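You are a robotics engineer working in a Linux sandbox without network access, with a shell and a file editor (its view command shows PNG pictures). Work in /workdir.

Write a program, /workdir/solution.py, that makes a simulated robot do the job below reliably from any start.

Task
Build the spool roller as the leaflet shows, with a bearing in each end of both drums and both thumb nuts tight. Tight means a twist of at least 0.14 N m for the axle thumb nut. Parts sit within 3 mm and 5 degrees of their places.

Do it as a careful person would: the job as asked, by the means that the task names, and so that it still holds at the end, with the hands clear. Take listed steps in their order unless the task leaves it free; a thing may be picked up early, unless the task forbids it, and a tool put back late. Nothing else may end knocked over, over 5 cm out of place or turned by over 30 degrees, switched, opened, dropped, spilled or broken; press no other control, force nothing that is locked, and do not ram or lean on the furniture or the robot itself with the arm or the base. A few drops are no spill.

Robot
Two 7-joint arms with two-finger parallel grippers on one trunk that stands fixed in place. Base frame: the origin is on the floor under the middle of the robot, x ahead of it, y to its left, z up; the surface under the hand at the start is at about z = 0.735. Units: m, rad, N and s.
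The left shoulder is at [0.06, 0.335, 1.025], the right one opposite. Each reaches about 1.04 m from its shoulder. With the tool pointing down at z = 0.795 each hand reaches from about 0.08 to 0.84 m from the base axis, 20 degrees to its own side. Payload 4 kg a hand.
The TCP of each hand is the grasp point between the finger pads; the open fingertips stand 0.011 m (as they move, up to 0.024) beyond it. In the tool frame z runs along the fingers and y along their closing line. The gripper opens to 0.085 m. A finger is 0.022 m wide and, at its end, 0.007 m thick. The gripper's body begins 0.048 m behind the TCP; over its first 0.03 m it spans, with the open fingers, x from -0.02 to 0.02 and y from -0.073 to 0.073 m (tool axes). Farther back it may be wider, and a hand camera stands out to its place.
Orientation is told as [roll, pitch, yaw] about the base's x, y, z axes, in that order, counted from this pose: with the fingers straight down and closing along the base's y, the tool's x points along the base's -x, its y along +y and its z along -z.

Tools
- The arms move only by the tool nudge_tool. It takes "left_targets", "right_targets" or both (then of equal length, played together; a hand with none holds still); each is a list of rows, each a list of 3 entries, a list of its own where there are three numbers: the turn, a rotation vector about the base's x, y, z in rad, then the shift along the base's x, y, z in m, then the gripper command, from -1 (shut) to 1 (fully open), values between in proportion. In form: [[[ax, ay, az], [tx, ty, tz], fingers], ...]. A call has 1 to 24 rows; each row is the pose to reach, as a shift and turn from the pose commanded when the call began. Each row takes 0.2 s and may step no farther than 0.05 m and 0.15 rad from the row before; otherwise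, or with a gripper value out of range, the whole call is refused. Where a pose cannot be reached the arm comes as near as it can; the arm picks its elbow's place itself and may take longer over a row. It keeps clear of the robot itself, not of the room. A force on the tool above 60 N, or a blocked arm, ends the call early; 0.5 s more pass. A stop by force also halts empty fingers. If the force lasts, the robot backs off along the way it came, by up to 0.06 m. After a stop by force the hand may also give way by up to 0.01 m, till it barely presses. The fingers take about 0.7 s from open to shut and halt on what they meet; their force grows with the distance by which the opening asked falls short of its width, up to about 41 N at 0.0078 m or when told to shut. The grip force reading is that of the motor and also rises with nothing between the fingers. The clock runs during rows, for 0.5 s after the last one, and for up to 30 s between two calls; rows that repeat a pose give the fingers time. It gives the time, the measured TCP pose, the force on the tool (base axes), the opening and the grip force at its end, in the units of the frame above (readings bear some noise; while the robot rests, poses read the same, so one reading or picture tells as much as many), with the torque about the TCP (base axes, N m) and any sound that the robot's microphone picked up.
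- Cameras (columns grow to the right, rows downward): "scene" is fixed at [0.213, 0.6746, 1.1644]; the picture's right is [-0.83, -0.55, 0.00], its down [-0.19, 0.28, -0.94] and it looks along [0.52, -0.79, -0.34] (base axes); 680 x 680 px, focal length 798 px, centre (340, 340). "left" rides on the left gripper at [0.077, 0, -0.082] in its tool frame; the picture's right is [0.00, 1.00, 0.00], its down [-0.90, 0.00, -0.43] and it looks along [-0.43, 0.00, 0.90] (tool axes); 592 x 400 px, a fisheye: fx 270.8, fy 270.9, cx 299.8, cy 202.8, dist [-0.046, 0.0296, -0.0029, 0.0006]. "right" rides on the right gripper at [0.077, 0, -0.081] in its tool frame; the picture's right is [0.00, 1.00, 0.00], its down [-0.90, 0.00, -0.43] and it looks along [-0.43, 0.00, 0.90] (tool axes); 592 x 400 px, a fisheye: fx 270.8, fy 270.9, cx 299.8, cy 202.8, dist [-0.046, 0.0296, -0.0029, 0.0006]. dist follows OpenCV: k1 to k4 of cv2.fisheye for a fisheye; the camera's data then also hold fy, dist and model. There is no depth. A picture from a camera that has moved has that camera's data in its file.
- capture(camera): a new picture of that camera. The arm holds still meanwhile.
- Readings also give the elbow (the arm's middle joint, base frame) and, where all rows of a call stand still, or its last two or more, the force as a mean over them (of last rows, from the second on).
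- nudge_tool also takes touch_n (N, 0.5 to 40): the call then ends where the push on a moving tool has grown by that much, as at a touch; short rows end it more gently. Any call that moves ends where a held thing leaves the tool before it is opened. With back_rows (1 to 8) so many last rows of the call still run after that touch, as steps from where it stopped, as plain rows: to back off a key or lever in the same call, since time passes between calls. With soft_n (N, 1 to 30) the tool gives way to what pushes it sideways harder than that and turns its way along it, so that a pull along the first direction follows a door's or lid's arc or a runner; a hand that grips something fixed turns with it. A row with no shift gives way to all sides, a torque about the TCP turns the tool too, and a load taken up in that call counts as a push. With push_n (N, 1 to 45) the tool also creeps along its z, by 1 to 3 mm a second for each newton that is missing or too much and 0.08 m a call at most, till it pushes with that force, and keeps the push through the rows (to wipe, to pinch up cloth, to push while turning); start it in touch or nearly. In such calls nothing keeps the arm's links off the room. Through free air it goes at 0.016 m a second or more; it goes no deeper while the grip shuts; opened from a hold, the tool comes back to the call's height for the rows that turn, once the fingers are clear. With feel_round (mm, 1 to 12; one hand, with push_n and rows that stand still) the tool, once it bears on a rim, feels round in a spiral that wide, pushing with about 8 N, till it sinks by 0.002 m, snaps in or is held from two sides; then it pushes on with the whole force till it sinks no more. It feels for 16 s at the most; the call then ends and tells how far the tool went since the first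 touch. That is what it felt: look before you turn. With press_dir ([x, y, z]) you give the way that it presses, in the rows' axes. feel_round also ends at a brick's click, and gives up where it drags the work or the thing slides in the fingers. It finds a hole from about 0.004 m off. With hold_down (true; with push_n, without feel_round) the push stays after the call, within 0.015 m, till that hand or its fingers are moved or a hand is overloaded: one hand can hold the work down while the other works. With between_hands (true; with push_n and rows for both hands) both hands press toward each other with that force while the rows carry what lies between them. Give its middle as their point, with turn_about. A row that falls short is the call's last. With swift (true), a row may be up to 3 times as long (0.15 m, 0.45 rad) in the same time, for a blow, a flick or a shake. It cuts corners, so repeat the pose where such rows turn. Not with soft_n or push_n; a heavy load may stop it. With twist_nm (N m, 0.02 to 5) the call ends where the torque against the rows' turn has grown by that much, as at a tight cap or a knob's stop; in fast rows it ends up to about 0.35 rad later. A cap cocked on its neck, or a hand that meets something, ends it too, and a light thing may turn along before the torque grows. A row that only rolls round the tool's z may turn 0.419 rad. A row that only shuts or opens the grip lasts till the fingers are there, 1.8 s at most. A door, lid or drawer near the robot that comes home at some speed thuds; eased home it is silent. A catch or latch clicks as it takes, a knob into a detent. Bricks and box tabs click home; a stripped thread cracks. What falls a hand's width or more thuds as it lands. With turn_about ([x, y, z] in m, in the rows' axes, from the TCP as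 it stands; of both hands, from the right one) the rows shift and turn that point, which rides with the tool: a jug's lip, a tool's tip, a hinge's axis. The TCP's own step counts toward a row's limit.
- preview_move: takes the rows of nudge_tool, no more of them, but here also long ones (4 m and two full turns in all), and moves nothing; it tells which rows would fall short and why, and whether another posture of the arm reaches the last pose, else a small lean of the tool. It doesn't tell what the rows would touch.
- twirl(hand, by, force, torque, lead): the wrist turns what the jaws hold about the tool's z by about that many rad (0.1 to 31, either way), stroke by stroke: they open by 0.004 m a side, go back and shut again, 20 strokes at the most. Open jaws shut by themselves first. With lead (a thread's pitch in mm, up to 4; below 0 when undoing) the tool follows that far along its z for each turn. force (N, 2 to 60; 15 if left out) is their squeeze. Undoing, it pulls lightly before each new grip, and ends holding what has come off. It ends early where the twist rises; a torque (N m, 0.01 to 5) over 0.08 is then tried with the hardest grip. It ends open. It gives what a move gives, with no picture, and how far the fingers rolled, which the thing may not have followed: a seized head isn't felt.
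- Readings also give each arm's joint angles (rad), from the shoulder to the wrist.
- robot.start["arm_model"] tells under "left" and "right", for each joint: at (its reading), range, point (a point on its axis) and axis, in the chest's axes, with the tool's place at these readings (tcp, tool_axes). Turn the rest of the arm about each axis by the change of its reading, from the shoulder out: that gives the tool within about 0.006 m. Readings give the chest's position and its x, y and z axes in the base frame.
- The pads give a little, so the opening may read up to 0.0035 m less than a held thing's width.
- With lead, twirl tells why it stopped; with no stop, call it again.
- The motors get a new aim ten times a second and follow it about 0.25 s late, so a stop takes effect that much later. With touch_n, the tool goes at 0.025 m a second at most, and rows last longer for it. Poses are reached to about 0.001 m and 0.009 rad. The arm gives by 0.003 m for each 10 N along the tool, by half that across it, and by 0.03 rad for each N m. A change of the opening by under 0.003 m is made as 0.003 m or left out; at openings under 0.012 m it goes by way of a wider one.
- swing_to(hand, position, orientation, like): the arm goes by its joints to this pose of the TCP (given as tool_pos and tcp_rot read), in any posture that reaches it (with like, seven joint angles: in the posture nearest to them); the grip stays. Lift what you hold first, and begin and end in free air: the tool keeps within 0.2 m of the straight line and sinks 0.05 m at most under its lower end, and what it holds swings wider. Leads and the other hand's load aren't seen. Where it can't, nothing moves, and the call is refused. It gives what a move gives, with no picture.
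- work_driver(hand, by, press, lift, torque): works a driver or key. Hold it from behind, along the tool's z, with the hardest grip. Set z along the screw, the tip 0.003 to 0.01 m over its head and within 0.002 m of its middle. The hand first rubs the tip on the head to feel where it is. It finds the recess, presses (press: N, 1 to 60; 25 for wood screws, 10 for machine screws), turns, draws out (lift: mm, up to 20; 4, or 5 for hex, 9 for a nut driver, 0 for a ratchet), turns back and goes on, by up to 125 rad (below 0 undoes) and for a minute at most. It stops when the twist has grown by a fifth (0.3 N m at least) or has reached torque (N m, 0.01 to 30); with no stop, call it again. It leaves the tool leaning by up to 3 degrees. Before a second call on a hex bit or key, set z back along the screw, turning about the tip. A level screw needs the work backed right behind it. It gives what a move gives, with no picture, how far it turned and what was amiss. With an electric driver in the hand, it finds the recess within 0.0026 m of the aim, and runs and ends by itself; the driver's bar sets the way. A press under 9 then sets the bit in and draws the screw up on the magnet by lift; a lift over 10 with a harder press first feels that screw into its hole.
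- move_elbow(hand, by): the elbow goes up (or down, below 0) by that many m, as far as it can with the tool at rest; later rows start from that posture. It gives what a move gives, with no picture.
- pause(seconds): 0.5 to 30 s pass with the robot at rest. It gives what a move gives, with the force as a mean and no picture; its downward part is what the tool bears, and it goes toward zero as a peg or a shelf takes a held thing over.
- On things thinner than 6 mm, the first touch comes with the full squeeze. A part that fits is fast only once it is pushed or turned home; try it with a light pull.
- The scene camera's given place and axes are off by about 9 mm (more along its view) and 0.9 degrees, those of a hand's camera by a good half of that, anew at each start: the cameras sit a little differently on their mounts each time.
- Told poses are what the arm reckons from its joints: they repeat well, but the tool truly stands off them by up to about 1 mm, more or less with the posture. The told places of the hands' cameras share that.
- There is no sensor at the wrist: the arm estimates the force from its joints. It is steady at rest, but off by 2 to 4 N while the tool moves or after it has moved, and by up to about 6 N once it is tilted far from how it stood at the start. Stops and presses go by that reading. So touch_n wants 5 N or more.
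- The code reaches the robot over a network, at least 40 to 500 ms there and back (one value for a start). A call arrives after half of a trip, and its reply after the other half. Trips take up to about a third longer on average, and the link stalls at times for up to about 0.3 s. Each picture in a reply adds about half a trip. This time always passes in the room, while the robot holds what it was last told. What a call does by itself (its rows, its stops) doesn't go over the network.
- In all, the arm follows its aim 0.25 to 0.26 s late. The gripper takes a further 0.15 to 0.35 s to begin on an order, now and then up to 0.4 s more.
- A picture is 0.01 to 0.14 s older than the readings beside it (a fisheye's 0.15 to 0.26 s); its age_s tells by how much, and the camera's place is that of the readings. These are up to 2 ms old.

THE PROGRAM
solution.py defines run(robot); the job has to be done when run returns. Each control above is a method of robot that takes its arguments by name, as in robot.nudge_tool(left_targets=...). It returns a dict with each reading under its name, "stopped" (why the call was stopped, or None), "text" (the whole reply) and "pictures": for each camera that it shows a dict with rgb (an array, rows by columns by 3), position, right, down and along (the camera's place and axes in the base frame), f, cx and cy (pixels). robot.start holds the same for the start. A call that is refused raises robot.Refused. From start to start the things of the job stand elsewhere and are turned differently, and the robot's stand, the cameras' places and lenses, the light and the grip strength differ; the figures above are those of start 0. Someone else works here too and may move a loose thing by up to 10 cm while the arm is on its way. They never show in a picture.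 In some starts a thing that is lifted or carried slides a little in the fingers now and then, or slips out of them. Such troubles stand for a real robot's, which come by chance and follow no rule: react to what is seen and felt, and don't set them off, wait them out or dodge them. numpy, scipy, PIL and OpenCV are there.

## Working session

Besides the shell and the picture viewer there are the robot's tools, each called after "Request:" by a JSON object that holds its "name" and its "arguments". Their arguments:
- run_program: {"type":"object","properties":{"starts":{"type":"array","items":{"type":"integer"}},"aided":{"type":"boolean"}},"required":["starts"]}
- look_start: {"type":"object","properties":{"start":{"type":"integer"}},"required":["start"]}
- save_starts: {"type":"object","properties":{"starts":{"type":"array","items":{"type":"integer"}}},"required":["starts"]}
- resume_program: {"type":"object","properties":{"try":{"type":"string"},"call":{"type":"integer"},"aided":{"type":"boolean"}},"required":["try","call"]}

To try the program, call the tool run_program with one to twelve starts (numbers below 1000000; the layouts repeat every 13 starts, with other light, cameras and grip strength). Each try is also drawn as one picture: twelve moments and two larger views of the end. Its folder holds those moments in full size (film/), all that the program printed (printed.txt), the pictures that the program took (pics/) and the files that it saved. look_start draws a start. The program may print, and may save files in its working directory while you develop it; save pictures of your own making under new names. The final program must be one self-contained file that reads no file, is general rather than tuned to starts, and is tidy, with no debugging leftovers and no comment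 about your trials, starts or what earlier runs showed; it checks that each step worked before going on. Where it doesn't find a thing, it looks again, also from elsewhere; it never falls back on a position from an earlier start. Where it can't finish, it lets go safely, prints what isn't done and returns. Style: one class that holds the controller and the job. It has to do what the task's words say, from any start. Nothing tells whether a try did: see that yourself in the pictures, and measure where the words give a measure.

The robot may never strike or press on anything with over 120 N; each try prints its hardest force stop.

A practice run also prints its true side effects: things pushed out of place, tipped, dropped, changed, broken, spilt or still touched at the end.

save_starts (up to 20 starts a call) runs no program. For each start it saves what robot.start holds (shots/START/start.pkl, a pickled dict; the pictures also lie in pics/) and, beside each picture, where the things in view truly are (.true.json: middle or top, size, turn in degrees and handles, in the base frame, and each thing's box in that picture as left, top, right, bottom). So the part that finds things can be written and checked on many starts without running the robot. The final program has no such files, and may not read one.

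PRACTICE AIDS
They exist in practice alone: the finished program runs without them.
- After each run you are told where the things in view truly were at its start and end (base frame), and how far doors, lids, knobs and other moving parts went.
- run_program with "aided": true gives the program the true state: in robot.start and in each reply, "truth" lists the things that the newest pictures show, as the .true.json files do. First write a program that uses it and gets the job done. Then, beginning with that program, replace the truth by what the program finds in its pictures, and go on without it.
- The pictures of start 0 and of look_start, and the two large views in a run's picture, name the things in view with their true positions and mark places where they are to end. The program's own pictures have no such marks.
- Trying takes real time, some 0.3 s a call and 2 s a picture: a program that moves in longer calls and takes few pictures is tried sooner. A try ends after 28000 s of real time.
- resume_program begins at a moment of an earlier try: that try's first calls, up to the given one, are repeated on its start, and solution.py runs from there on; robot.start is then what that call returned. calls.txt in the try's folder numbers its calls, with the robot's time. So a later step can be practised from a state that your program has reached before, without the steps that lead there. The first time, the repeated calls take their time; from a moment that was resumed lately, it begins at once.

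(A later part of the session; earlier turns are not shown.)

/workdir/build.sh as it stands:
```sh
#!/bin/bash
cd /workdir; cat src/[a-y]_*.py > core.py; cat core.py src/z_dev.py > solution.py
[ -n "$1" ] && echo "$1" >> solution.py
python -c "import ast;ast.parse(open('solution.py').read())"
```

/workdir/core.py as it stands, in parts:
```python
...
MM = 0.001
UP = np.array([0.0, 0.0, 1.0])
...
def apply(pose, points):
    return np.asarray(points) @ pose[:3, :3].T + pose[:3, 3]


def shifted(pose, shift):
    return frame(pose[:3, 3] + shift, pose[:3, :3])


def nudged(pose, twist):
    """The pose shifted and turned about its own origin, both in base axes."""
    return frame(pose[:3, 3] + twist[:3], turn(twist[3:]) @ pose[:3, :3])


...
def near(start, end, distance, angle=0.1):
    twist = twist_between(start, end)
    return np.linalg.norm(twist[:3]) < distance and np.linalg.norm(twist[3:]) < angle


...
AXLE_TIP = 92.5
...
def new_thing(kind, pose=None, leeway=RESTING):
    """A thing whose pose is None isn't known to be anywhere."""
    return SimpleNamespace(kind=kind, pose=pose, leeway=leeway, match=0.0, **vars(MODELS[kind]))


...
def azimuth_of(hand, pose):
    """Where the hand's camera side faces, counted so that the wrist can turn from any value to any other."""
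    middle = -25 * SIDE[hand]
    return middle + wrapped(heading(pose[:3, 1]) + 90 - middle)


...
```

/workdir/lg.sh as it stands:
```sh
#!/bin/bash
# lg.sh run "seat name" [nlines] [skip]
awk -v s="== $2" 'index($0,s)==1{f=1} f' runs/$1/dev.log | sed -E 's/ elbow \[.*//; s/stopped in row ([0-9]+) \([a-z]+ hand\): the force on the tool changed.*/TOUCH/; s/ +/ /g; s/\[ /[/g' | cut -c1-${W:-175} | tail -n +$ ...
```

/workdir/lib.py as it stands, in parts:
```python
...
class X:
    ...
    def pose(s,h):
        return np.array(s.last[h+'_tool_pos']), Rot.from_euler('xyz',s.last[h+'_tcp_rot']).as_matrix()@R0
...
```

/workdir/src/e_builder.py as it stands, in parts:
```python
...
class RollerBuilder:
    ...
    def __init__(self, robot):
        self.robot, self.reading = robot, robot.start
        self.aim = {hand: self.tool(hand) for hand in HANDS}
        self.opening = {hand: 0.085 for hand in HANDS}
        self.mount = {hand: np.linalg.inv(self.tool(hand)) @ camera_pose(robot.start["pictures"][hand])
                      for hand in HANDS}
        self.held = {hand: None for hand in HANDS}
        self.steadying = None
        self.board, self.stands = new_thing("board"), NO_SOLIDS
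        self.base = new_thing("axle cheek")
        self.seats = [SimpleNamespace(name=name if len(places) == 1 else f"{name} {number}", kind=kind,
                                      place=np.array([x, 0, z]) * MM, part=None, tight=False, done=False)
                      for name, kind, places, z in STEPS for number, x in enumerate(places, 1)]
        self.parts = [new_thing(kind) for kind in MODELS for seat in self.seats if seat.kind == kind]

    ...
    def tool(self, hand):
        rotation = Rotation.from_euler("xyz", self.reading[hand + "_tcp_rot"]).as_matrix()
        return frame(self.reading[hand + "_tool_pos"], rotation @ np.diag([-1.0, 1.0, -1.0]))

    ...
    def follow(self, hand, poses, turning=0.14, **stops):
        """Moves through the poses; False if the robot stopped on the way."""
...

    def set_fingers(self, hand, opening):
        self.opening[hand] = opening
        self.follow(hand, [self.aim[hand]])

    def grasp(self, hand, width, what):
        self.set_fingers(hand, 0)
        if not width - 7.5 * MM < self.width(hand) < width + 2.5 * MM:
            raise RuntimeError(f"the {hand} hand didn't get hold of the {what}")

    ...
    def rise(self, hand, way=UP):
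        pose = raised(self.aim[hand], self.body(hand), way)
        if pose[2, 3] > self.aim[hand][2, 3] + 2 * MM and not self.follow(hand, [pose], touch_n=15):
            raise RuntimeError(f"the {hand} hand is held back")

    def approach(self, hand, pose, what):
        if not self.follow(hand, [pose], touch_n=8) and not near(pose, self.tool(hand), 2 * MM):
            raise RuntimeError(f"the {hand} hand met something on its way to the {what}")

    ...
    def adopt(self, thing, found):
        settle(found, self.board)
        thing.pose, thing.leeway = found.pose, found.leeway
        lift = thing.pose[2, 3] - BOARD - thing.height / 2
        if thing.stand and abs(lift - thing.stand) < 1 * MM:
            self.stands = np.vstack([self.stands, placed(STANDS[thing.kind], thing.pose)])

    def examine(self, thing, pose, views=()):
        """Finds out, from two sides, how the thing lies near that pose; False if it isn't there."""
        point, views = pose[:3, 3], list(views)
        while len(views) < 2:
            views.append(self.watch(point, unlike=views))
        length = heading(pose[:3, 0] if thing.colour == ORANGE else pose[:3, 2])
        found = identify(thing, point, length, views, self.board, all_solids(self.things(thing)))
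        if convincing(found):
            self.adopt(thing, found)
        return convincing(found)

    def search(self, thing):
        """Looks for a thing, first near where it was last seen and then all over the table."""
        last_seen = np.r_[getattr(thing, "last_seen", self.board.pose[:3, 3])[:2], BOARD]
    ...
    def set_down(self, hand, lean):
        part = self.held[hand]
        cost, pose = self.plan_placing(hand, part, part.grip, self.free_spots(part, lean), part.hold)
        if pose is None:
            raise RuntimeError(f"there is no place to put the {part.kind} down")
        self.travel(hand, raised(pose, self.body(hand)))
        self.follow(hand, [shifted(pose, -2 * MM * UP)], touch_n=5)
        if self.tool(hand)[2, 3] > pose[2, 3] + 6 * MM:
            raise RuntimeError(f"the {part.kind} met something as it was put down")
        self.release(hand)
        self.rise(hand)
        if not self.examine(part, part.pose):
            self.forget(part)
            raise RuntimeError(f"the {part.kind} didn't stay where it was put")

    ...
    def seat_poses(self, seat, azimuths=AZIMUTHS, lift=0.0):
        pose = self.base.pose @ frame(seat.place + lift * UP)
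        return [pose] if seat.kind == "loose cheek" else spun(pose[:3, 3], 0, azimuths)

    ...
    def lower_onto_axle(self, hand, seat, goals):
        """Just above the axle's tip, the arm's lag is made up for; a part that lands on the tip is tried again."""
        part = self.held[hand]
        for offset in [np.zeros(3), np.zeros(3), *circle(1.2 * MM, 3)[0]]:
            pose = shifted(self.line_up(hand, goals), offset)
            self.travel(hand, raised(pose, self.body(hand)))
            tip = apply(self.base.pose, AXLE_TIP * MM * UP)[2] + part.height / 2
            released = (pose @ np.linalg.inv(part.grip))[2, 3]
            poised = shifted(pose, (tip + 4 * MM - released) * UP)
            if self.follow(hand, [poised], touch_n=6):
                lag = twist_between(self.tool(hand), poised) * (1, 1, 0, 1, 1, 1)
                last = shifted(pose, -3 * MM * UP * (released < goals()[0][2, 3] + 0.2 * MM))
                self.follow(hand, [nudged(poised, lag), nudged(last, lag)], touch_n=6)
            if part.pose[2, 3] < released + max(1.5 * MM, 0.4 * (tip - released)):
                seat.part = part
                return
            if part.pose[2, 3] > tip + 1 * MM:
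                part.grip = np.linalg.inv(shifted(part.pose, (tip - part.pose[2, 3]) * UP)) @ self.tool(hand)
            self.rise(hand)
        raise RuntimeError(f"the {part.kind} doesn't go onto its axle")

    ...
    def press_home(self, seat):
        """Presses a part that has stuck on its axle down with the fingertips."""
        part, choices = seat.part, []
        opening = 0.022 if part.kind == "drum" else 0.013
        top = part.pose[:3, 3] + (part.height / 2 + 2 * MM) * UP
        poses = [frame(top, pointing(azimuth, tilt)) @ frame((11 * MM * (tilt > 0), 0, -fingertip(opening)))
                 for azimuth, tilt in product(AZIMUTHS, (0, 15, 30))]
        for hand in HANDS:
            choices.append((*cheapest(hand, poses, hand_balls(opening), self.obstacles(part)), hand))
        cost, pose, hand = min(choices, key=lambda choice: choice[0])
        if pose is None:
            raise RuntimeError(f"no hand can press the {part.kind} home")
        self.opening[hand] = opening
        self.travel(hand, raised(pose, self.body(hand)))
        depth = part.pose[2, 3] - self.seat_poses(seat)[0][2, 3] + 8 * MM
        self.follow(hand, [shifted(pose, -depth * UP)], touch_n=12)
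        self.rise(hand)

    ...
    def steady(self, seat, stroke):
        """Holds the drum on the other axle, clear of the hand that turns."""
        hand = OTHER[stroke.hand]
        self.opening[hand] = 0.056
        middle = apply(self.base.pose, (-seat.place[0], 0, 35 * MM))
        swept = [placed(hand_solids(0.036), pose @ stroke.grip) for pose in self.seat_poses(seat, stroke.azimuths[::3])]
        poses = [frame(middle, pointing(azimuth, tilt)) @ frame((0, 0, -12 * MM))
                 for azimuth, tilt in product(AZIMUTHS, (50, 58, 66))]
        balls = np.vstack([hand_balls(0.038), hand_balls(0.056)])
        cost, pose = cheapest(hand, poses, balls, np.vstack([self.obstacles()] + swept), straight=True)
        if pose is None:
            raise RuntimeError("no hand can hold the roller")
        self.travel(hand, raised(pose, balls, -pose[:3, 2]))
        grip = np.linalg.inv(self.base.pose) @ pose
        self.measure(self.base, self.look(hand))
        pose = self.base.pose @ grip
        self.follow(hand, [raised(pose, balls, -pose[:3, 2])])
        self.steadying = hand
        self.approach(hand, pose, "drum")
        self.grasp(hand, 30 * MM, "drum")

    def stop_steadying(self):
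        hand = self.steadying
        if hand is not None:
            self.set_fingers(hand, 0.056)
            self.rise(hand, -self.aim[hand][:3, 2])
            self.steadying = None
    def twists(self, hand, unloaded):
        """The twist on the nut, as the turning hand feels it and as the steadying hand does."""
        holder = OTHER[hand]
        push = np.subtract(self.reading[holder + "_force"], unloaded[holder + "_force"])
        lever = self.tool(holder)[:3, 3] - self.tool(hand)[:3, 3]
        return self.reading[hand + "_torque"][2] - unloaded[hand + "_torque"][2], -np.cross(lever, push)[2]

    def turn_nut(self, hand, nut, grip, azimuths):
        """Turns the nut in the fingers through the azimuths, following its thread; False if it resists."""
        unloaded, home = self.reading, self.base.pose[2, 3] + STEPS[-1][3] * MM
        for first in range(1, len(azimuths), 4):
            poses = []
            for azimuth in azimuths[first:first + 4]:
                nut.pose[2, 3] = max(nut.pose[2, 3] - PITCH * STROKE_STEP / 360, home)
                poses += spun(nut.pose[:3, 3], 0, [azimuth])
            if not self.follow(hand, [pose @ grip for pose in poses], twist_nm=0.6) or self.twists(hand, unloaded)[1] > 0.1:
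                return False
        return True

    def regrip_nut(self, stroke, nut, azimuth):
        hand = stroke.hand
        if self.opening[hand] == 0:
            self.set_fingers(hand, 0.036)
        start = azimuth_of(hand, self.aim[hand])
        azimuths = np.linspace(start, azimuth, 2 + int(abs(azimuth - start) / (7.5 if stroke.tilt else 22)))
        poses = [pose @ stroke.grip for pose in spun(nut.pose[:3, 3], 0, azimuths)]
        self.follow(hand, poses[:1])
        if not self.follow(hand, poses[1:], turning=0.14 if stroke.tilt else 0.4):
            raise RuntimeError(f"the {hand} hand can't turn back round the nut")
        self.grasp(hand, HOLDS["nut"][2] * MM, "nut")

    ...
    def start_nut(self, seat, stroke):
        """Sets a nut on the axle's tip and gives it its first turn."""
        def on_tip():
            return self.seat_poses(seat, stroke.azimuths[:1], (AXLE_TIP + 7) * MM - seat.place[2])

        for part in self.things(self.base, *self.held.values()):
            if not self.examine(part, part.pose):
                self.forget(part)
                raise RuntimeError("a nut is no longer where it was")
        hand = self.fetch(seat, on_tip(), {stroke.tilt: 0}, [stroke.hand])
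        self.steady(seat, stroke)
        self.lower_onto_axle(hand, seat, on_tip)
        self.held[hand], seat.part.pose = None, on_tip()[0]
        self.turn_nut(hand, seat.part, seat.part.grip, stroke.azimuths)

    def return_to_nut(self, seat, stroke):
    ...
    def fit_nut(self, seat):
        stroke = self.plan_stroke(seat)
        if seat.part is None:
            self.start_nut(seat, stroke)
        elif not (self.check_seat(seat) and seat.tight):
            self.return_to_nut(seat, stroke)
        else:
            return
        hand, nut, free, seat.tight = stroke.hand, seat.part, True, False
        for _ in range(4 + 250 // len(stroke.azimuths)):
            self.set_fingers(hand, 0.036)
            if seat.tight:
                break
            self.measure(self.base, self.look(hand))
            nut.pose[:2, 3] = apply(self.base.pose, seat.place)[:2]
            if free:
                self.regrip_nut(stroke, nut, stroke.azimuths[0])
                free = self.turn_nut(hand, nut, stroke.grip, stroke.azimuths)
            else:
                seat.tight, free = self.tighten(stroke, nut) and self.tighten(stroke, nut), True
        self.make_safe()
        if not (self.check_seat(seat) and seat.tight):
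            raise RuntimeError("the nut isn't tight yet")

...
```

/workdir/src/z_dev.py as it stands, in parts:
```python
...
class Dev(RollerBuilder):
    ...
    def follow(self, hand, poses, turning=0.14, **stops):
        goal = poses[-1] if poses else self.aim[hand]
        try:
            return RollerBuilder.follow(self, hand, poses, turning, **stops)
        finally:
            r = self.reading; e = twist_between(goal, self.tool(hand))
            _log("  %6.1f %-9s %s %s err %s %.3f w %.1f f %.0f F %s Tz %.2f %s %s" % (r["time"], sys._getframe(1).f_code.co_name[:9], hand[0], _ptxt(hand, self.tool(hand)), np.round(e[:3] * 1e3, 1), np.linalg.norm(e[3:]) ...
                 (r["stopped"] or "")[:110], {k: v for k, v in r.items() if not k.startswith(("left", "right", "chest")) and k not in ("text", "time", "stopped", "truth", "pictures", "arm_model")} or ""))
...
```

```bash
cd /workdir && python - <<'EOF'
p='src/e_builder.py'; s=open(p).read()
def rep(a,b):
    global s
    assert s.count(a)==1,(a,s.count(a))
    s=s.replace(a,b)
rep('''    def set_fingers(self, hand, opening):''','''    def feel(self, hand, pose, force):
        """Moves gently toward the pose; False if it meets something, which it takes two touches to tell."""
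        for _ in range(5):
            before = self.tool(hand)
            if self.follow(hand, [pose], touch_n=force) or near(pose, self.tool(hand), 2.5 * MM):
                return True
            if near(before, self.tool(hand), 3 * MM):
                break
        return False

    def set_fingers(self, hand, opening):''')
rep('''not self.follow(hand, [pose], touch_n=15):''','''not self.feel(hand, pose, 15):''')
rep('''        if not self.follow(hand, [pose], touch_n=8) and not near(pose, self.tool(hand), 2 * MM):''','''        if not self.feel(hand, pose, 8):''')
rep('''        self.follow(hand, [shifted(pose, -2 * MM * UP)], touch_n=5)
''','''        self.feel(hand, shifted(pose, -1 * MM * UP), 6)
''')
rep('''            if self.follow(hand, [poised], touch_n=6):
''','''            if self.feel(hand, poised, 6):
''')
rep('''                self.follow(hand, [nudged(poised, lag), nudged(last, lag)], touch_n=6)
''','''                if not self.follow(hand, [nudged(poised, lag), nudged(last, lag)], touch_n=6):
                    self.feel(hand, nudged(last, lag), 6)
''')
rep('''        self.follow(hand, [shifted(pose, -depth * UP)], touch_n=12)
''','''        self.feel(hand, shifted(pose, -depth * UP), 12)
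''')
rep('''        self.grasp(hand, 30 * MM, "drum")
''','''        self.grasp(hand, 30 * MM, "drum")
        if not near(self.workplace, self.base.pose, 20 * MM, 0.3):
            self.workplace = self.base.pose
        drift = apply(self.base.pose, -seat.place) - apply(self.workplace, -seat.place)
        self.follow(hand, [shifted(pose, -drift)])
        self.base.pose = shifted(self.base.pose, -drift)
''')
rep('''        """Holds the drum on the other axle, clear of the hand that turns."""''','''        """Holds the drum on the other axle, clear of the hand that turns, and keeps it from drifting."""''')
rep('''                self.regrip_nut(stroke, nut, stroke.azimuths[0])
''','''                self.regrip_nut(stroke, nut, stroke.azimuths[0])
                nut.pose[:2, 3] = apply(self.workplace, seat.place)[:2]
''')
rep('''            return self.seat_poses(seat, stroke.azimuths[:1], (AXLE_TIP + 7) * MM - seat.place[2])''','''            return self.seat_poses(seat, stroke.azimuths[:3], (AXLE_TIP + 7) * MM - seat.place[2])''')
rep('''        self.turn_nut(hand, seat.part, seat.part.grip, stroke.azimuths)
''','''        start = azimuth_of(hand, self.aim[hand])
        self.turn_nut(hand, seat.part, seat.part.grip, [azimuth for azimuth in stroke.azimuths if azimuth < start + 5])
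''')
rep('''self.twists(hand, unloaded)[1] > 0.1:''','''self.twists(hand, unloaded)[1] > 0.12:''')
rep('''        self.base = new_thing("axle cheek")
''','''        self.base, self.workplace = new_thing("axle cheek"), np.eye(4)
''')
rep('''                self.adopt(thing, found)

    # ------------------------------------------------------------ moving parts''','''                self.adopt(thing, found)
        if self.base.pose is not None:
            self.workplace = self.base.pose

    # ------------------------------------------------------------ moving parts''')
open(p,'w').write(s)
p='src/z_dev.py'; s=open(p).read()
rep('''sys._getframe(1).f_code.co_name[:9], hand[0]''','''sys._getframe(1 + (sys._getframe(1).f_code.co_name == "feel")).f_code.co_name[:9], hand[0]''')
open(p,'w').write(s)
EOF
./build.sh && echo ok
```

```text
ok
```

Request:
{"name": "run_program", "arguments": {"starts": [17,20,18,24], "aided": true}}

```text
start 17: the program ran to its end; ended at 2088 s after 1136 calls; force stops 0; side effects: none; picture: runs/018_start17/film.png
truly, at the start (base frame, m): drum bearing middle [0.765, -0.205, 0.756], turned 90.0 degrees; roller drum middle [0.59, -0.293, 0.783], turned -139.0 degrees; drum bearing middle [0.745, -0.265, 0.756], turned 90.0 degrees; drum bearing middle [0.765, 0.065, 0.756], turned 90.0 degrees; roller drum middle [0.62, 0.125, 0.783], turned -31.0 degrees; drum bearing middle [0.745, 0.125, 0.756], turned 90.0 degrees; loose cheek middle [0.614, -0.07, 0.758], turned 90.0 degrees; axle thumb nut middle [0.842, -0.205, 0.753], turned -102.0 degrees; axle thumb nut middle [0.69, 0.052, 0.753], turned 90.0 degrees; leaflet middle [0.44, -0.07, 0.868], turned 90.0 degrees; spool roller kit board middle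 [0.695, -0.07, 0.746], turned 90.0 degrees; axle cheek middle [0.734, -0.07, 0.794], turned 90.0 degrees
truly, at the end (base frame, m): roller drum middle [0.73, -0.119, 0.791], turned -141.0 degrees; roller drum middle [0.735, -0.02, 0.791], turned -34.0 degrees; loose cheek middle [0.737, -0.07, 0.832], turned 87.0 degrees; axle thumb nut middle [0.73, -0.119, 0.844], turned 64.0 degrees; axle thumb nut middle [0.735, -0.019, 0.844], turned 143.0 degrees; leaflet middle [0.44, -0.07, 0.868], turned 90.0 degrees; spool roller kit board middle [0.695, -0.07, 0.746], turned 90.0 degrees; axle cheek middle [0.737, -0.07, 0.794], turned 87.0 degrees
lower bearing 1: in place
lower bearing 2: in place
drum 1: in place
drum 2: in place
upper bearing 1: the bearing slipped out of the left hand
upper bearing 1: in place
upper bearing 2: the bearing is no longer where it was
upper bearing 2: the bearing is no longer where it was
upper bearing 2: no grip brings a bearing to its place
upper bearing 2: no grip brings a bearing to its place
upper bearing 2: the bearing didn't stay where it was put
upper bearing 2: in place
loose cheek: in place
thumb nut 1: the nut is no longer where it was
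thumb nut 1: the nut slipped out of the right hand
thumb nut 1: in place
thumb nut 2: the nut slipped out of the left hand
thumb nut 2: the nut slipped out of the left hand
thumb nut 2: in place
The spool roller is built.

start 20: the program ran to its end; ended at 904 s after 452 calls; force stops 0; side effects: roller nut1 is still touched; picture: runs/018_start20/film.png
truly, at the start (base frame, m): drum bearing middle [0.635, 0.155, 0.756], turned -90.0 degrees; roller drum middle [0.785, 0.256, 0.783], turned 131.0 degrees; drum bearing middle [0.655, 0.215, 0.756], turned -90.0 degrees; drum bearing middle [0.635, -0.115, 0.756], turned -90.0 degrees; roller drum middle [0.652, -0.247, 0.783], turned -118.0 degrees; drum bearing middle [0.655, -0.175, 0.756], turned -90.0 degrees; loose cheek middle [0.786, 0.02, 0.758], turned -90.0 degrees; axle thumb nut middle [0.687, 0.134, 0.753], turned -78.0 degrees; axle thumb nut middle [0.541, -0.069, 0.747], turned 100.0 degrees; axle cheek middle [0.666, 0.02, 0.794], turned -90.0 degrees; spool roller kit board middle [0.705, 0.02, 0.746], turned -90.0 degrees
truly, at the end (base frame, m): roller drum middle [0.67, 0.07, 0.791], turned 123.0 degrees; roller drum middle [0.668, -0.03, 0.791], turned -121.0 degrees; loose cheek middle [0.665, 0.02, 0.832], turned -92.0 degrees; axle thumb nut middle [0.671, 0.07, 0.844], turned 81.0 degrees; axle thumb nut middle [0.471, 0.244, 1.067], turned 44.0 degrees; axle cheek middle [0.665, 0.02, 0.794], turned -92.0 degrees
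lower bearing 1: in place
lower bearing 2: the bearing slipped out of the right hand
lower bearing 2: in place
drum 1: in place
drum 2: in place
upper bearing 1: in place
upper bearing 2: in place
loose cheek: in place
thumb nut 1: in place
thumb nut 2: the left hand can't get up to unwind its wrist
thumb nut 2: the left hand can't get up to unwind its wrist
thumb nut 2: the left hand can't get up to unwind its wrist
thumb nut 2: the left hand can't get up to unwind its wrist
thumb nut 2: the left hand can't get up to unwind its wrist
thumb nut 2: the left hand can't get up to unwind its wrist
thumb nut 2: the left hand can't get up to unwind its wrist
thumb nut 2: the left hand can't get up to unwind its wrist
thumb nut 2: the left hand can't get up to unwind its wrist
thumb nut 2: the left hand can't get up to unwind its wrist
gave up on the thumb nut 2
the left hand can't get up to unwind its wrist
the left hand can't get up to unwind its wrist
the left hand can't get up to unwind its wrist
Not done: thumb nut 2

start 18: the program ran to its end; ended at 1061 s after 488 calls; force stops 0; side effects: none; picture: runs/018_start18/film.png
truly, at the start (base frame, m): drum bearing middle [0.635, 0.155, 0.756], turned -90.0 degrees; roller drum middle [0.577, 0.248, 0.783], turned -91.0 degrees; drum bearing middle [0.655, 0.215, 0.756], turned -90.0 degrees; drum bearing middle [0.635, -0.115, 0.756], turned -90.0 degrees; roller drum middle [0.773, -0.237, 0.783], turned 52.0 degrees; drum bearing middle [0.655, -0.175, 0.756], turned -90.0 degrees; loose cheek middle [0.786, 0.02, 0.758], turned -90.0 degrees; axle thumb nut middle [0.582, 0.114, 0.753], turned -73.0 degrees; axle thumb nut middle [0.562, -0.103, 0.753], turned -90.0 degrees; axle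 cheek middle [0.666, 0.02, 0.794], turned -90.0 degrees; spool roller kit board middle [0.705, 0.02, 0.746], turned -90.0 degrees
truly, at the end (base frame, m): roller drum middle [0.67, 0.069, 0.791], turned -92.0 degrees; roller drum middle [0.666, -0.03, 0.791], turned 52.0 degrees; loose cheek middle [0.663, 0.02, 0.832], turned -92.0 degrees; axle thumb nut middle [0.67, 0.069, 0.844], turned 62.0 degrees; axle thumb nut middle [0.666, -0.03, 0.844], turned 35.0 degrees
lower bearing 1: in place
lower bearing 2: in place
drum 1: in place
drum 2: in place
upper bearing 1: in place
upper bearing 2: in place
loose cheek: in place
thumb nut 1: in place
thumb nut 2: in place
The spool roller is built.

start 24: the program ran to its end; ended at 849 s after 509 calls; force stops 0; side effects: none; picture: runs/018_start24/film.png
truly, at the start (base frame, m): drum bearing middle [0.585, 0.105, 0.756], turned -90.0 degrees; roller drum middle [0.712, 0.248, 0.783], turned -8.0 degrees; drum bearing middle [0.605, 0.165, 0.756], turned -90.0 degrees; drum bearing middle [0.585, -0.165, 0.756], turned -90.0 degrees; roller drum middle [0.753, -0.202, 0.783], turned -67.0 degrees; drum bearing middle [0.605, -0.225, 0.756], turned -90.0 degrees; loose cheek middle [0.736, -0.03, 0.758], turned -90.0 degrees; axle thumb nut middle [0.537, 0.017, 0.753], turned -125.0 degrees; axle thumb nut middle [0.673, -0.066, 0.753], turned -27.0 degrees; axle cheek middle [0.616, -0.03, 0.794], turned -90.0 degrees
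truly, at the end (base frame, m): roller drum middle [0.619, 0.021, 0.791], turned -11.0 degrees; roller drum middle [0.618, -0.079, 0.791], turned -64.0 degrees; loose cheek middle [0.614, -0.029, 0.832], turned -91.0 degrees; axle thumb nut middle [0.619, 0.021, 0.844], turned 5.0 degrees; axle thumb nut middle [0.618, -0.079, 0.844], turned 110.0 degrees; axle cheek middle [0.614, -0.029, 0.794], turned -91.0 degrees
lower bearing 1: in place
lower bearing 2: in place
drum 1: in place
drum 2: in place
upper bearing 1: in place
upper bearing 2: in place
loose cheek: in place
thumb nut 1: in place
thumb nut 2: in place
The spool roller is built.
```

```bash
cd /workdir && grep -n -m1 -B8 -A6 "UNWIND" runs/018_start20/dev.log | cut -c1-260; echo; grep -m2 -B8 -A2 "can't get up" runs/018_start20/dev.log | cut -c1-260 | tail -16
```

```text
543-   817.2 approach  l [ 0.5218 -0.073   0.7952] az 10 tilt 52 err [0.5 0.1 0.3] 0.005 w 40.0 f 0 F [2.2, -0.3, -1.0] Tz 0.15  
544-  look #64 left (pick) elbow [0.264, 0.0441, 1.2569] q [0.967, 0.99, -0.223, 1.676, -1.574, -1.019, 0.616]
545-    measure nut match 0.62 at [ 0.5409 -0.0694  0.749 ] lean 92.7 yaw 11.5 moved [-0.5  0.2  0. ] [ 0.1 -0.6  2.1] TRUE err [-0.1 -0.4  2. ] tilt 90 yaw 100.0
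546-   820.0 pick      l [ 0.5203 -0.0741  0.7947] az 12 tilt 52 err [-0.6 -0.5 -0.7] 0.005 w 40.0 f 0 F [2.1, 0.3, -0.5] Tz 0.02  
547-   822.2 approach  l [ 0.5205 -0.074   0.7592] az 12 tilt 52 err [-0.4 -0.4 -0.5] 0.005 w 40.0 f 0 F [2.2, -0.4, -2.4] Tz 0.17  
548-   823.7 set_finge l [ 0.5205 -0.0737  0.7588] az 12 tilt 52 err [-0.4 -0.1 -0.9] 0.005 w 24.4 f 42 F [2.5, -0.5, -2.2] Tz 0.20  
549-   829.6 rise      l [ 0.5207 -0.0741  0.883 ] az 12 tilt 52 err [-0.2 -0.5 -0.3] 0.006 w 24.0 f 43 F [2.6, -0.9, -2.6] Tz -0.02  
550-   833.8 go        l [0.4891 0.0853 0.8865] az 30 tilt -40 err [-0.2 -0.1 -0.8] 0.002 w 24.0 f 42 F [0.5, 0.9, -2.0] Tz -0.13  
551:    UNWIND left [-0.166, 1.21, -1.119, 1.082, -2.782, -1.593, 1.902]
552-   836.8 unwind    l [0.4736 0.2456 1.083 ] az 30 tilt -40 err [  3.6 -54.4 -67. ] 0.005 w 24.0 f 44 F [-0.9, -0.1, -0.8] Tz -0.28  
553-PRINT thumb nut 2: the left hand can't get up to unwind its wrist
554-   839.8 go        l [0.4893 0.0865 0.8883] az 30 tilt -40 err [-0.   1.1  1. ] 0.002 w 24.0 f 43 F [1.6, 2.5, -0.9] Tz 0.00  
555-    UNWIND left [-0.176, 1.223, -1.157, 1.084, -2.752, -1.602, 1.881]
556-   843.5 unwind    l [0.4748 0.2463 1.0839] az 30 tilt -40 err [  4.8 -53.7 -66.1] 0.003 w 24.0 f 42 F [0.8, -1.3, -0.1] Tz -0.27  
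557-PRINT thumb nut 2: the left hand can't get up to unwind its wrist

    measure nut match 0.62 at [ 0.5409 -0.0694  0.749 ] lean 92.7 yaw 11.5 moved [-0.5  0.2  0. ] [ 0.1 -0.6  2.1] TRUE err [-0.1 -0.4  2. ] tilt 90 yaw 100.0
   820.0 pick      l [ 0.5203 -0.0741  0.7947] az 12 tilt 52 err [-0.6 -0.5 -0.7] 0.005 w 40.0 f 0 F [2.1, 0.3, -0.5] Tz 0.02  
   822.2 approach  l [ 0.5205 -0.074   0.7592] az 12 tilt 52 err [-0.4 -0.4 -0.5] 0.005 w 40.0 f 0 F [2.2, -0.4, -2.4] Tz 0.17  
   823.7 set_finge l [ 0.5205 -0.0737  0.7588] az 12 tilt 52 err [-0.4 -0.1 -0.9] 0.005 w 24.4 f 42 F [2.5, -0.5, -2.2] Tz 0.20  
   829.6 rise      l [ 0.5207 -0.0741  0.883 ] az 12 tilt 52 err [-0.2 -0.5 -0.3] 0.006 w 24.0 f 43 F [2.6, -0.9, -2.6] Tz -0.02  
   833.8 go        l [0.4891 0.0853 0.8865] az 30 tilt -40 err [-0.2 -0.1 -0.8] 0.002 w 24.0 f 42 F [0.5, 0.9, -2.0] Tz -0.13  
    UNWIND left [-0.166, 1.21, -1.119, 1.082, -2.782, -1.593, 1.902]
   836.8 unwind    l [0.4736 0.2456 1.083 ] az 30 tilt -40 err [  3.6 -54.4 -67. ] 0.005 w 24.0 f 44 F [-0.9, -0.1, -0.8] Tz -0.28  
PRINT thumb nut 2: the left hand can't get up to unwind its wrist
   839.8 go        l [0.4893 0.0865 0.8883] az 30 tilt -40 err [-0.   1.1  1. ] 0.002 w 24.0 f 43 F [1.6, 2.5, -0.9] Tz 0.00  
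    UNWIND left [-0.176, 1.223, -1.157, 1.084, -2.752, -1.602, 1.881]
   843.5 unwind    l [0.4748 0.2463 1.0839] az 30 tilt -40 err [  4.8 -53.7 -66.1] 0.003 w 24.0 f 42 F [0.8, -1.3, -0.1] Tz -0.27  
PRINT thumb nut 2: the left hand can't get up to unwind its wrist
   845.8 go        l [0.4892 0.085  0.8862] az 30 tilt -40 err [-0.1 -0.4 -1.1] 0.003 w 24.0 f 43 F [1.0, -1.3, -0.8] Tz -0.35  
    UNWIND left [-0.169, 1.215, -1.131, 1.084, -2.772, -1.593, 1.895]
```

```bash
cd /workdir && W=170 ./lg.sh 018_start17 "upper bearing 1" 400 | grep -vE "^ [0-9.]+ go " | awk '/== loose/{exit} 1' | head -120
```

```text
== upper bearing 1
 plan 1.0s bearing left cost 5.04 [0.7348 0.1288 0.7731] az -15 tilt 37 point [-1. 0. 20.]
 look #28 left (pick)
 measure bearing match 0.92 at [0.7452 0.1256 0.7565] lean 0.0 yaw -15.0 moved [-0.5 -0.3 -0. ] [0. -0. -0.] TRUE err [0.2 0.6 0.5] tilt 0 yaw 90.0
 247.7 pick l [0.7342 0.1282 0.884 ] az -15 tilt 37 err [-0.1 -0.3 -0.3] 0.004 w 38.5 f 0 F [3.1, -0.6, 2.1] Tz -0.13 
 251.3 approach l [0.734 0.1285 0.8081] az -15 tilt 37 err [-0.3 0. 0. ] 0.004 w 38.5 f 0 F [1.4, -2.9, 1.7] Tz 0.17 
 look #29 left (pick)
 measure bearing match 0.92 at [0.7452 0.1255 0.7565] lean 0.0 yaw -15.0 moved [0. -0.1 -0. ] [-0. 0. 0.] TRUE err [0.2 0.5 0.5] tilt 0 yaw 90.0
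 253.5 pick l [0.734 0.1286 0.8083] az -15 tilt 37 err [-0.3 0.2 -0.1] 0.005 w 38.5 f 0 F [1.4, -3.1, 1.7] Tz 0.19 
 255.6 approach l [0.7346 0.1275 0.7731] az -15 tilt 37 err [0.3 -0.9 0. ] 0.004 w 38.5 f 0 F [3.0, -1.4, 2.5] Tz 0.05 
 257.2 set_finge l [0.7344 0.128 0.7731] az -15 tilt 37 err [0.1 -0.4 0. ] 0.006 w 21.2 f 28 F [2.7, -1.3, 2.7] Tz 0.08 
 261.7 rise l [0.7347 0.1289 0.8728] az -15 tilt 37 err [0.4 0.5 -13. ] 0.006 w 0.0 f 20 F [-0.4, -1.8, -0.5] Tz -0.03 stopped in row 3 (left hand): the held thing left t
PRINT upper bearing 1: the bearing slipped out of the left hand
 263.1 set_finge l [0.7346 0.1287 0.8728] az -15 tilt 37 err [-0.1 -0.2 0. ] 0.000 w 32.0 f 0 F [-0.3, -2.0, -0.4] Tz -0.02 
 264.4 rise l [0.7346 0.1288 0.8858] az -15 tilt 37 err [-0.1 -0.1 0.5] 0.000 w 32.0 f 0 F [1.9, -0.9, 1.5] Tz -0.18 
 look #30 right (watch)
 look #31 left (watch)
 adopt bearing match 0.88 at [0.7503 0.1414 0.7534] lean 20.2 yaw 114.3 TRUE err [0.3 0.4 0.4] tilt 158 yaw -124.0
 plan 0.5s bearing left cost 5.05 [0.755 0.0686 0.7731] az -15 tilt 37 point [-1. 0. 20.]
 look #32 left (pick)
 measure bearing match 0.92 at [0.7653 0.0655 0.7565] lean 0.0 yaw -15.0 moved [-0.6 -0.2 -0. ] [-0. -0. -0.] TRUE err [0.3 0.5 0.5] tilt 0 yaw 90.0
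 285.8 pick l [0.7542 0.0683 0.8845] az -15 tilt 37 err [-0.2 -0.1 0. ] 0.003 w 36.7 f 0 F [0.6, -2.5, -0.5] Tz 0.14 
 289.4 approach l [0.7549 0.0691 0.8082] az -15 tilt 37 err [0.5 0.7 0.1] 0.003 w 36.7 f 0 F [1.2, -0.9, 2.6] Tz 0.00 
 look #33 left (pick)
 measure bearing match 0.92 at [0.7654 0.0658 0.7565] lean 0.0 yaw -15.0 moved [0.1 0.3 0. ] [-0. 0. -0.] TRUE err [0.4 0.8 0.5] tilt 0 yaw 90.0
 291.6 pick l [0.7549 0.069 0.8085] az -15 tilt 37 err [0.3 0.3 -0.1] 0.003 w 36.7 f 0 F [0.9, -0.8, 2.6] Tz 0.01 
 293.7 approach l [0.7545 0.0681 0.7726] az -15 tilt 37 err [-0.1 -0.6 -0.5] 0.003 w 36.7 f 0 F [2.0, -2.5, 2.6] Tz 0.18 
 295.1 set_finge l [0.7545 0.068 0.7724] az -15 tilt 37 err [-0.1 -0.7 -0.7] 0.008 w 21.2 f 28 F [1.3, -2.1, 1.6] Tz 0.17 
 300.2 rise l [0.7549 0.0679 0.8853] az -15 tilt 37 err [0.3 -0.8 -0.5] 0.006 w 21.2 f 28 F [1.5, -2.0, -0.7] Tz -0.02 
 look #34 left (sight)
 measure axle cheek match 0.89 at [0.7306 -0.0683 0.7495] lean 0.0 yaw 90.0 moved [-0.4 0.5 0. ] [-0. 0. -0.3] TRUE err [0.6 0.7 -0. ] tilt 0 yaw 90.0
 held bearing match 0.92 at [0.6891 -0.1372 0.8697] lean 0.2 yaw -44.6 moved [-0.4 -0.4 0. ] [0. -0. 0.] TRUE err [0.1 -0.2 -0.3] tilt 3 yaw 60.0
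 (no) bearing match 0.92 at [0.6891 -0.1372 0.87 ] lean 0.2 yaw -44.6 moved [-0.4 -0.4 0.3] [0. -0. 0.] TRUE err [0.1 -0.2 0. ] tilt 3 yaw 60.0
 306.4 lower_ont l [0.7231 -0.1105 0.8651] az -45 tilt 37 err [0.4 0.1 -0.3] 0.005 w 21.2 f 27 F [4.1, -0.5, -0.8] Tz -0.25 
 307.6 lower_ont l [0.7219 -0.1106 0.8548] az -45 tilt 37 err [-0.4 0. -0.6] 0.005 w 21.2 f 28 F [1.5, -1.5, 1.2] Tz -0.07 
 308.9 set_finge l [0.722 -0.1106 0.8548] az -45 tilt 37 err [-0.3 0. -0.6] 0.005 w 33.5 f 0 F [1.2, -1.2, 1.3] Tz -0.06 
 310.7 rise l [0.7227 -0.1103 0.8851] az -45 tilt 37 err [0.4 0.3 -0.1] 0.005 w 33.5 f 0 F [2.0, -0.7, -0.5] Tz -0.24 
 look #35 left (watch)
 measure axle cheek match 0.86 at [0.7307 -0.0687 0.7495] lean 0.0 yaw 89.8 moved [0.2 -0.4 0. ] [-0. -0. -0.3] TRUE err [0.7 0.2 -0. ] tilt 0 yaw 90.0
 seat True bearing match 0.88 at [0.7304 -0.1189 0.8259] lean 0.0 yaw 89.8 moved [-0.2 -0.2 0.4] [0. -0. 0.] TRUE err [0.4 0.1 0.9] tilt 0 yaw 59.0
PRINT upper bearing 1: in place
== upper bearing 2
 plan 0.0s None
 plan 0.1s None
 plan 0.1s bearing right cost 3.53 [0.7473 0.1307 0.7728] az 75 tilt 40 point [-4. 0. 22.]
 look #36 right (pick)
 measure bearing match 0.91 at [0.7502 0.1412 0.7534] lean 20.6 yaw 74.7 moved [-0. -0.2 -0. ] [-0.4 0.1 -0. ] TRUE err [0.2 0.2 0.4] tilt 158 yaw -124.0
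 323.6 pick r [0.747 0.1298 0.8849] az 75 tilt 40 err [-0.3 -0.8 -0.6] 0.008 w 38.2 f 0 F [-2.3, -0.4, -1.7] Tz -0.30 
 327.3 approach r [0.7467 0.1301 0.8077] az 75 tilt 40 err [-0.6 -0.5 -0.2] 0.009 w 38.2 f 0 F [-2.1, 0.7, 0.7] Tz -0.16 
 look #37 right (pick)
 measure bearing match 0.92 at [0.7501 0.141 0.7533] lean 21.4 yaw 74.6 moved [-0.1 -0.2 -0. ] [-0.7 0.5 -0.2] TRUE err [0.1 -0. 0.3] tilt 158 yaw -124.0
 330.2 pick r [0.7474 0.1311 0.8074] az 74 tilt 39 err [0.1 0.5 -0.9] 0.003 w 38.2 f 0 F [-2.2, 0.9, 0.6] Tz -0.32 
 332.3 approach r [0.7465 0.1315 0.7713] az 74 tilt 39 err [-0.8 0.9 -1.7] 0.004 w 38.2 f 0 F [-3.1, 0.7, 0.0] Tz -0.19 
 333.5 set_finge r [0.7465 0.1315 0.7716] az 74 tilt 39 err [-0.8 0.9 -1.4] 0.004 w 21.2 f 27 F [-3.6, 0.2, 0.2] Tz -0.23 
 338.6 rise r [0.7471 0.1314 0.8852] az 74 tilt 39 err [-0.2 0.8 -0.5] 0.004 w 21.2 f 28 F [-2.6, 0.4, -2.4] Tz -0.45 
 349.1 set_down r [0.6071 0.0494 0.7727] az -60 tilt -30 err [-0.4 0.4 0.2] 0.004 w 21.2 f 28 F [-3.0, -1.5, 4.2] Tz -0.20 
 350.4 set_finge r [0.6064 0.0494 0.7713] az -60 tilt -30 err [-1.1 0.4 -1.2] 0.004 w 33.5 f 0 F [-4.5, -2.3, 3.2] Tz -0.27 
 355.5 rise r [0.607 0.0493 0.885 ] az -60 tilt -30 err [-0.5 0.3 -0.7] 0.004 w 33.5 f 0 F [-0.9, 0.8, -1.0] Tz -0.07 
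 look #38 left (watch)
 look #39 right (watch)
 adopt bearing match 0.85 at [0.6002 0.0613 0.7575] lean 90.4 yaw -121.3 TRUE err [0.2 0.3 0.5] tilt 90 yaw 29.0
 plan 0.0s None
 plan 0.0s None
 plan 0.6s bearing left cost 1.62 [0.6002 0.0613 0.7765] az -64 tilt -0 point [-0. 0. 19.]
 look #40 left (pick)
 measure bearing match 0.83 at [0.6011 0.0606 0.7575] lean 89.7 yaw -64.1 moved [0.9 -0.7 -0. ] [0.2 0.1 1.4] TRUE err [1.1 -0.4 0.5] tilt 90 yaw 29.0
 381.6 pick l [0.6003 0.0596 0.8819] az -63 tilt -0 err [-0.8 -0.9 -1.2] 0.008 w 37.4 f 0 F [0.1, 0.1, 0.6] Tz -0.01 
 385.1 approach l [0.6005 0.0597 0.8107] az -63 tilt -0 err [-0.6 -0.8 -0.8] 0.008 w 37.4 f 0 F [2.2, -0.1, 0.6] Tz 0.07 
 look #41 left (pick)
 measure bearing match 0.91 at [0.6007 0.0609 0.7574] lean 89.8 yaw -63.9 moved [-0.4 0.3 -0. ] [0. 0. 1.2] TRUE err [0.7 -0.1 0.4] tilt 90 yaw 29.0
 387.2 pick l [0.6008 0.0605 0.8105] az -62 tilt -1 err [0. -0.3 -0.7] 0.008 w 37.4 f 0 F [2.0, -0.1, 0.0] Tz 0.00 
 389.2 approach l [0.601 0.0607 0.7752] az -62 tilt -1 err [0.2 -0.1 -1.2] 0.008 w 37.4 f 0 F [0.8, 0.8, 0.4] Tz -0.01 
 390.5 set_finge l [0.601 0.0607 0.7756] az -62 tilt -1 err [0.2 -0.1 -0.8] 0.008 w 21.2 f 28 F [0.6, 0.9, 0.0] Tz -0.02 
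 395.6 rise l [0.6006 0.0605 0.8893] az -62 tilt -1 err [-0.2 -0.3 0.1] 0.008 w 21.2 f 28 F [-2.0, -0.6, 0.4] Tz -0.13 
 402.3 set_down l [0.6404 0.1396 0.7755] az -60 tilt -1 err [0.1 -0.1 1.3] 0.005 w 21.2 f 28 F [-0.4, -0.9, 3.8] Tz 0.15 
 403.5 set_finge l [0.6403 0.1395 0.7733] az -60 tilt -1 err [0. -0.2 -0.9] 0.005 w 33.5 f 0 F [0.1, 0.2, 1.3] Tz 0.05 
 408.5 rise l [0.6401 0.1394 0.8839] az -60 tilt -1 err [-0.2 -0.3 0.5] 0.004 w 33.5 f 0 F [-0.2, 0.4, 1.0] Tz 0.05 
 look #42 right (watch)
 look #43 left (watch)
 adopt bearing match 0.84 at [0.6406 0.14 0.7569] lean 93.8 yaw 139.3 TRUE err [0.6 -0. -0.1] tilt 90 yaw 30.0
 plan 0.0s None
 plan 0.0s None
 plan 0.4s bearing left cost 1.64 [0.6406 0.14 0.7759] az -57 tilt 0 point [0. -0. 19.]
 look #44 left (pick)
 MISSED bearing match 0.00 at [0.6406 0.14 0.7569] lean 86.2 yaw 122.6 moved [0. 0. 0.] [0. 0. 0.] TRUE err [0.6 -0. -0.1] tilt 90 yaw 30.0
PRINT upper bearing 2: the bearing is no longer where it was
 look #45 right (watch)
 look #46 right (watch)
 look #47 left (watch)
 adopt bearing match 0.83 at [0.6404 0.1402 0.757 ] lean 93.4 yaw 140.4 TRUE err [0.4 0.2 0. ] tilt 90 yaw 30.0
 plan 0.0s None
 plan 0.0s None
 plan 0.5s bearing left cost 3.12 [0.6404 0.1402 0.776 ] az -57 tilt 0 point [0. 0. 19.]
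 look #48 left (pick)
 MISSED bearing match 0.00 at [0.6404 0.1402 0.757 ] lean 86.6 yaw 122.8 moved [0. 0. 0.] [0. 0. 0.] TRUE err [0.4 0.2 0. ] tilt 90 yaw 30.0
PRINT upper bearing 2: the bearing is no longer where it was
 look #49 left (watch)
 look #50 right (watch)
 adopt axle cheek match 0.88 at [0.7299 -0.0682 0.7495] lean 0.0 yaw 90.0 TRUE err [-0.1 0.8 0. ] tilt 0 yaw 90.0
 look #51 right (watch)
 look #52 left (watch)
 adopt loose cheek match 0.88 at [0.6101 -0.0687 0.7585] lean 0.0 yaw 90.1 TRUE err [0.1 1.3 0.5] tilt 0 yaw 90.0
 look #53 right (watch)
 look #54 left (watch)
 adopt nut match 0.94 at [0.8421 -0.2043 0.753 ] lean 0.0 yaw -2.8 TRUE err [0.1 0.7 0. ] tilt 0 yaw -102.0
 look #55 right (watch)
 look #56 left (watch)
 adopt nut match 0.94 at [0.6897 0.0526 0.753 ] lean 0.0 yaw 0.7 TRUE err [-0.3 0.6 0. ] tilt 0 yaw 90.0
 look #57 left (watch)
 look #58 right (watch)
 adopt bearing match 0.83 at [0.6405 0.1397 0.7564] lean 92.9 yaw 130.4 TRUE err [0.5 -0.3 -0.6] tilt 90 yaw 30.0
 plan 0.0s None
 plan 0.0s None
 plan 0.5s bearing left cost 4.64 [0.6405 0.1397 0.7754] az -59 tilt 0 point [0. -0. 19.]
 look #59 left (pick)
 measure bearing match 0.74 at [0.64 0.1399 0.7564] lean 87.0 yaw 120.5 moved [-0.4 0.1 -0. ] [0.1 0. -0.5] TRUE err [0. -0.1 -0.6] tilt 90 yaw 30.0
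 512.0 pick l [0.6397 0.1405 0.8817] az -60 tilt -0 err [-0.4 0.7 -0.1] 0.006 w 37.4 f 0 F [-0.6, 0.3, 0.6] Tz 0.08 
 515.5 approach l [0.6396 0.1404 0.8098] az -60 tilt -0 err [-0.5 0.6 -0.6] 0.007 w 37.1 f 0 F [-0.2, 0.1, -1.3] Tz 0.16 
 look #60 left (pick)
 measure bearing match 0.91 at [0.6398 0.1401 0.7564] lean 88.9 yaw 120.9 moved [-0.3 0.2 0. ] [-1.6 -0.9 -0.2] TRUE err [-0.2 0.1 -0.6] tilt 90 yaw 30.0
```

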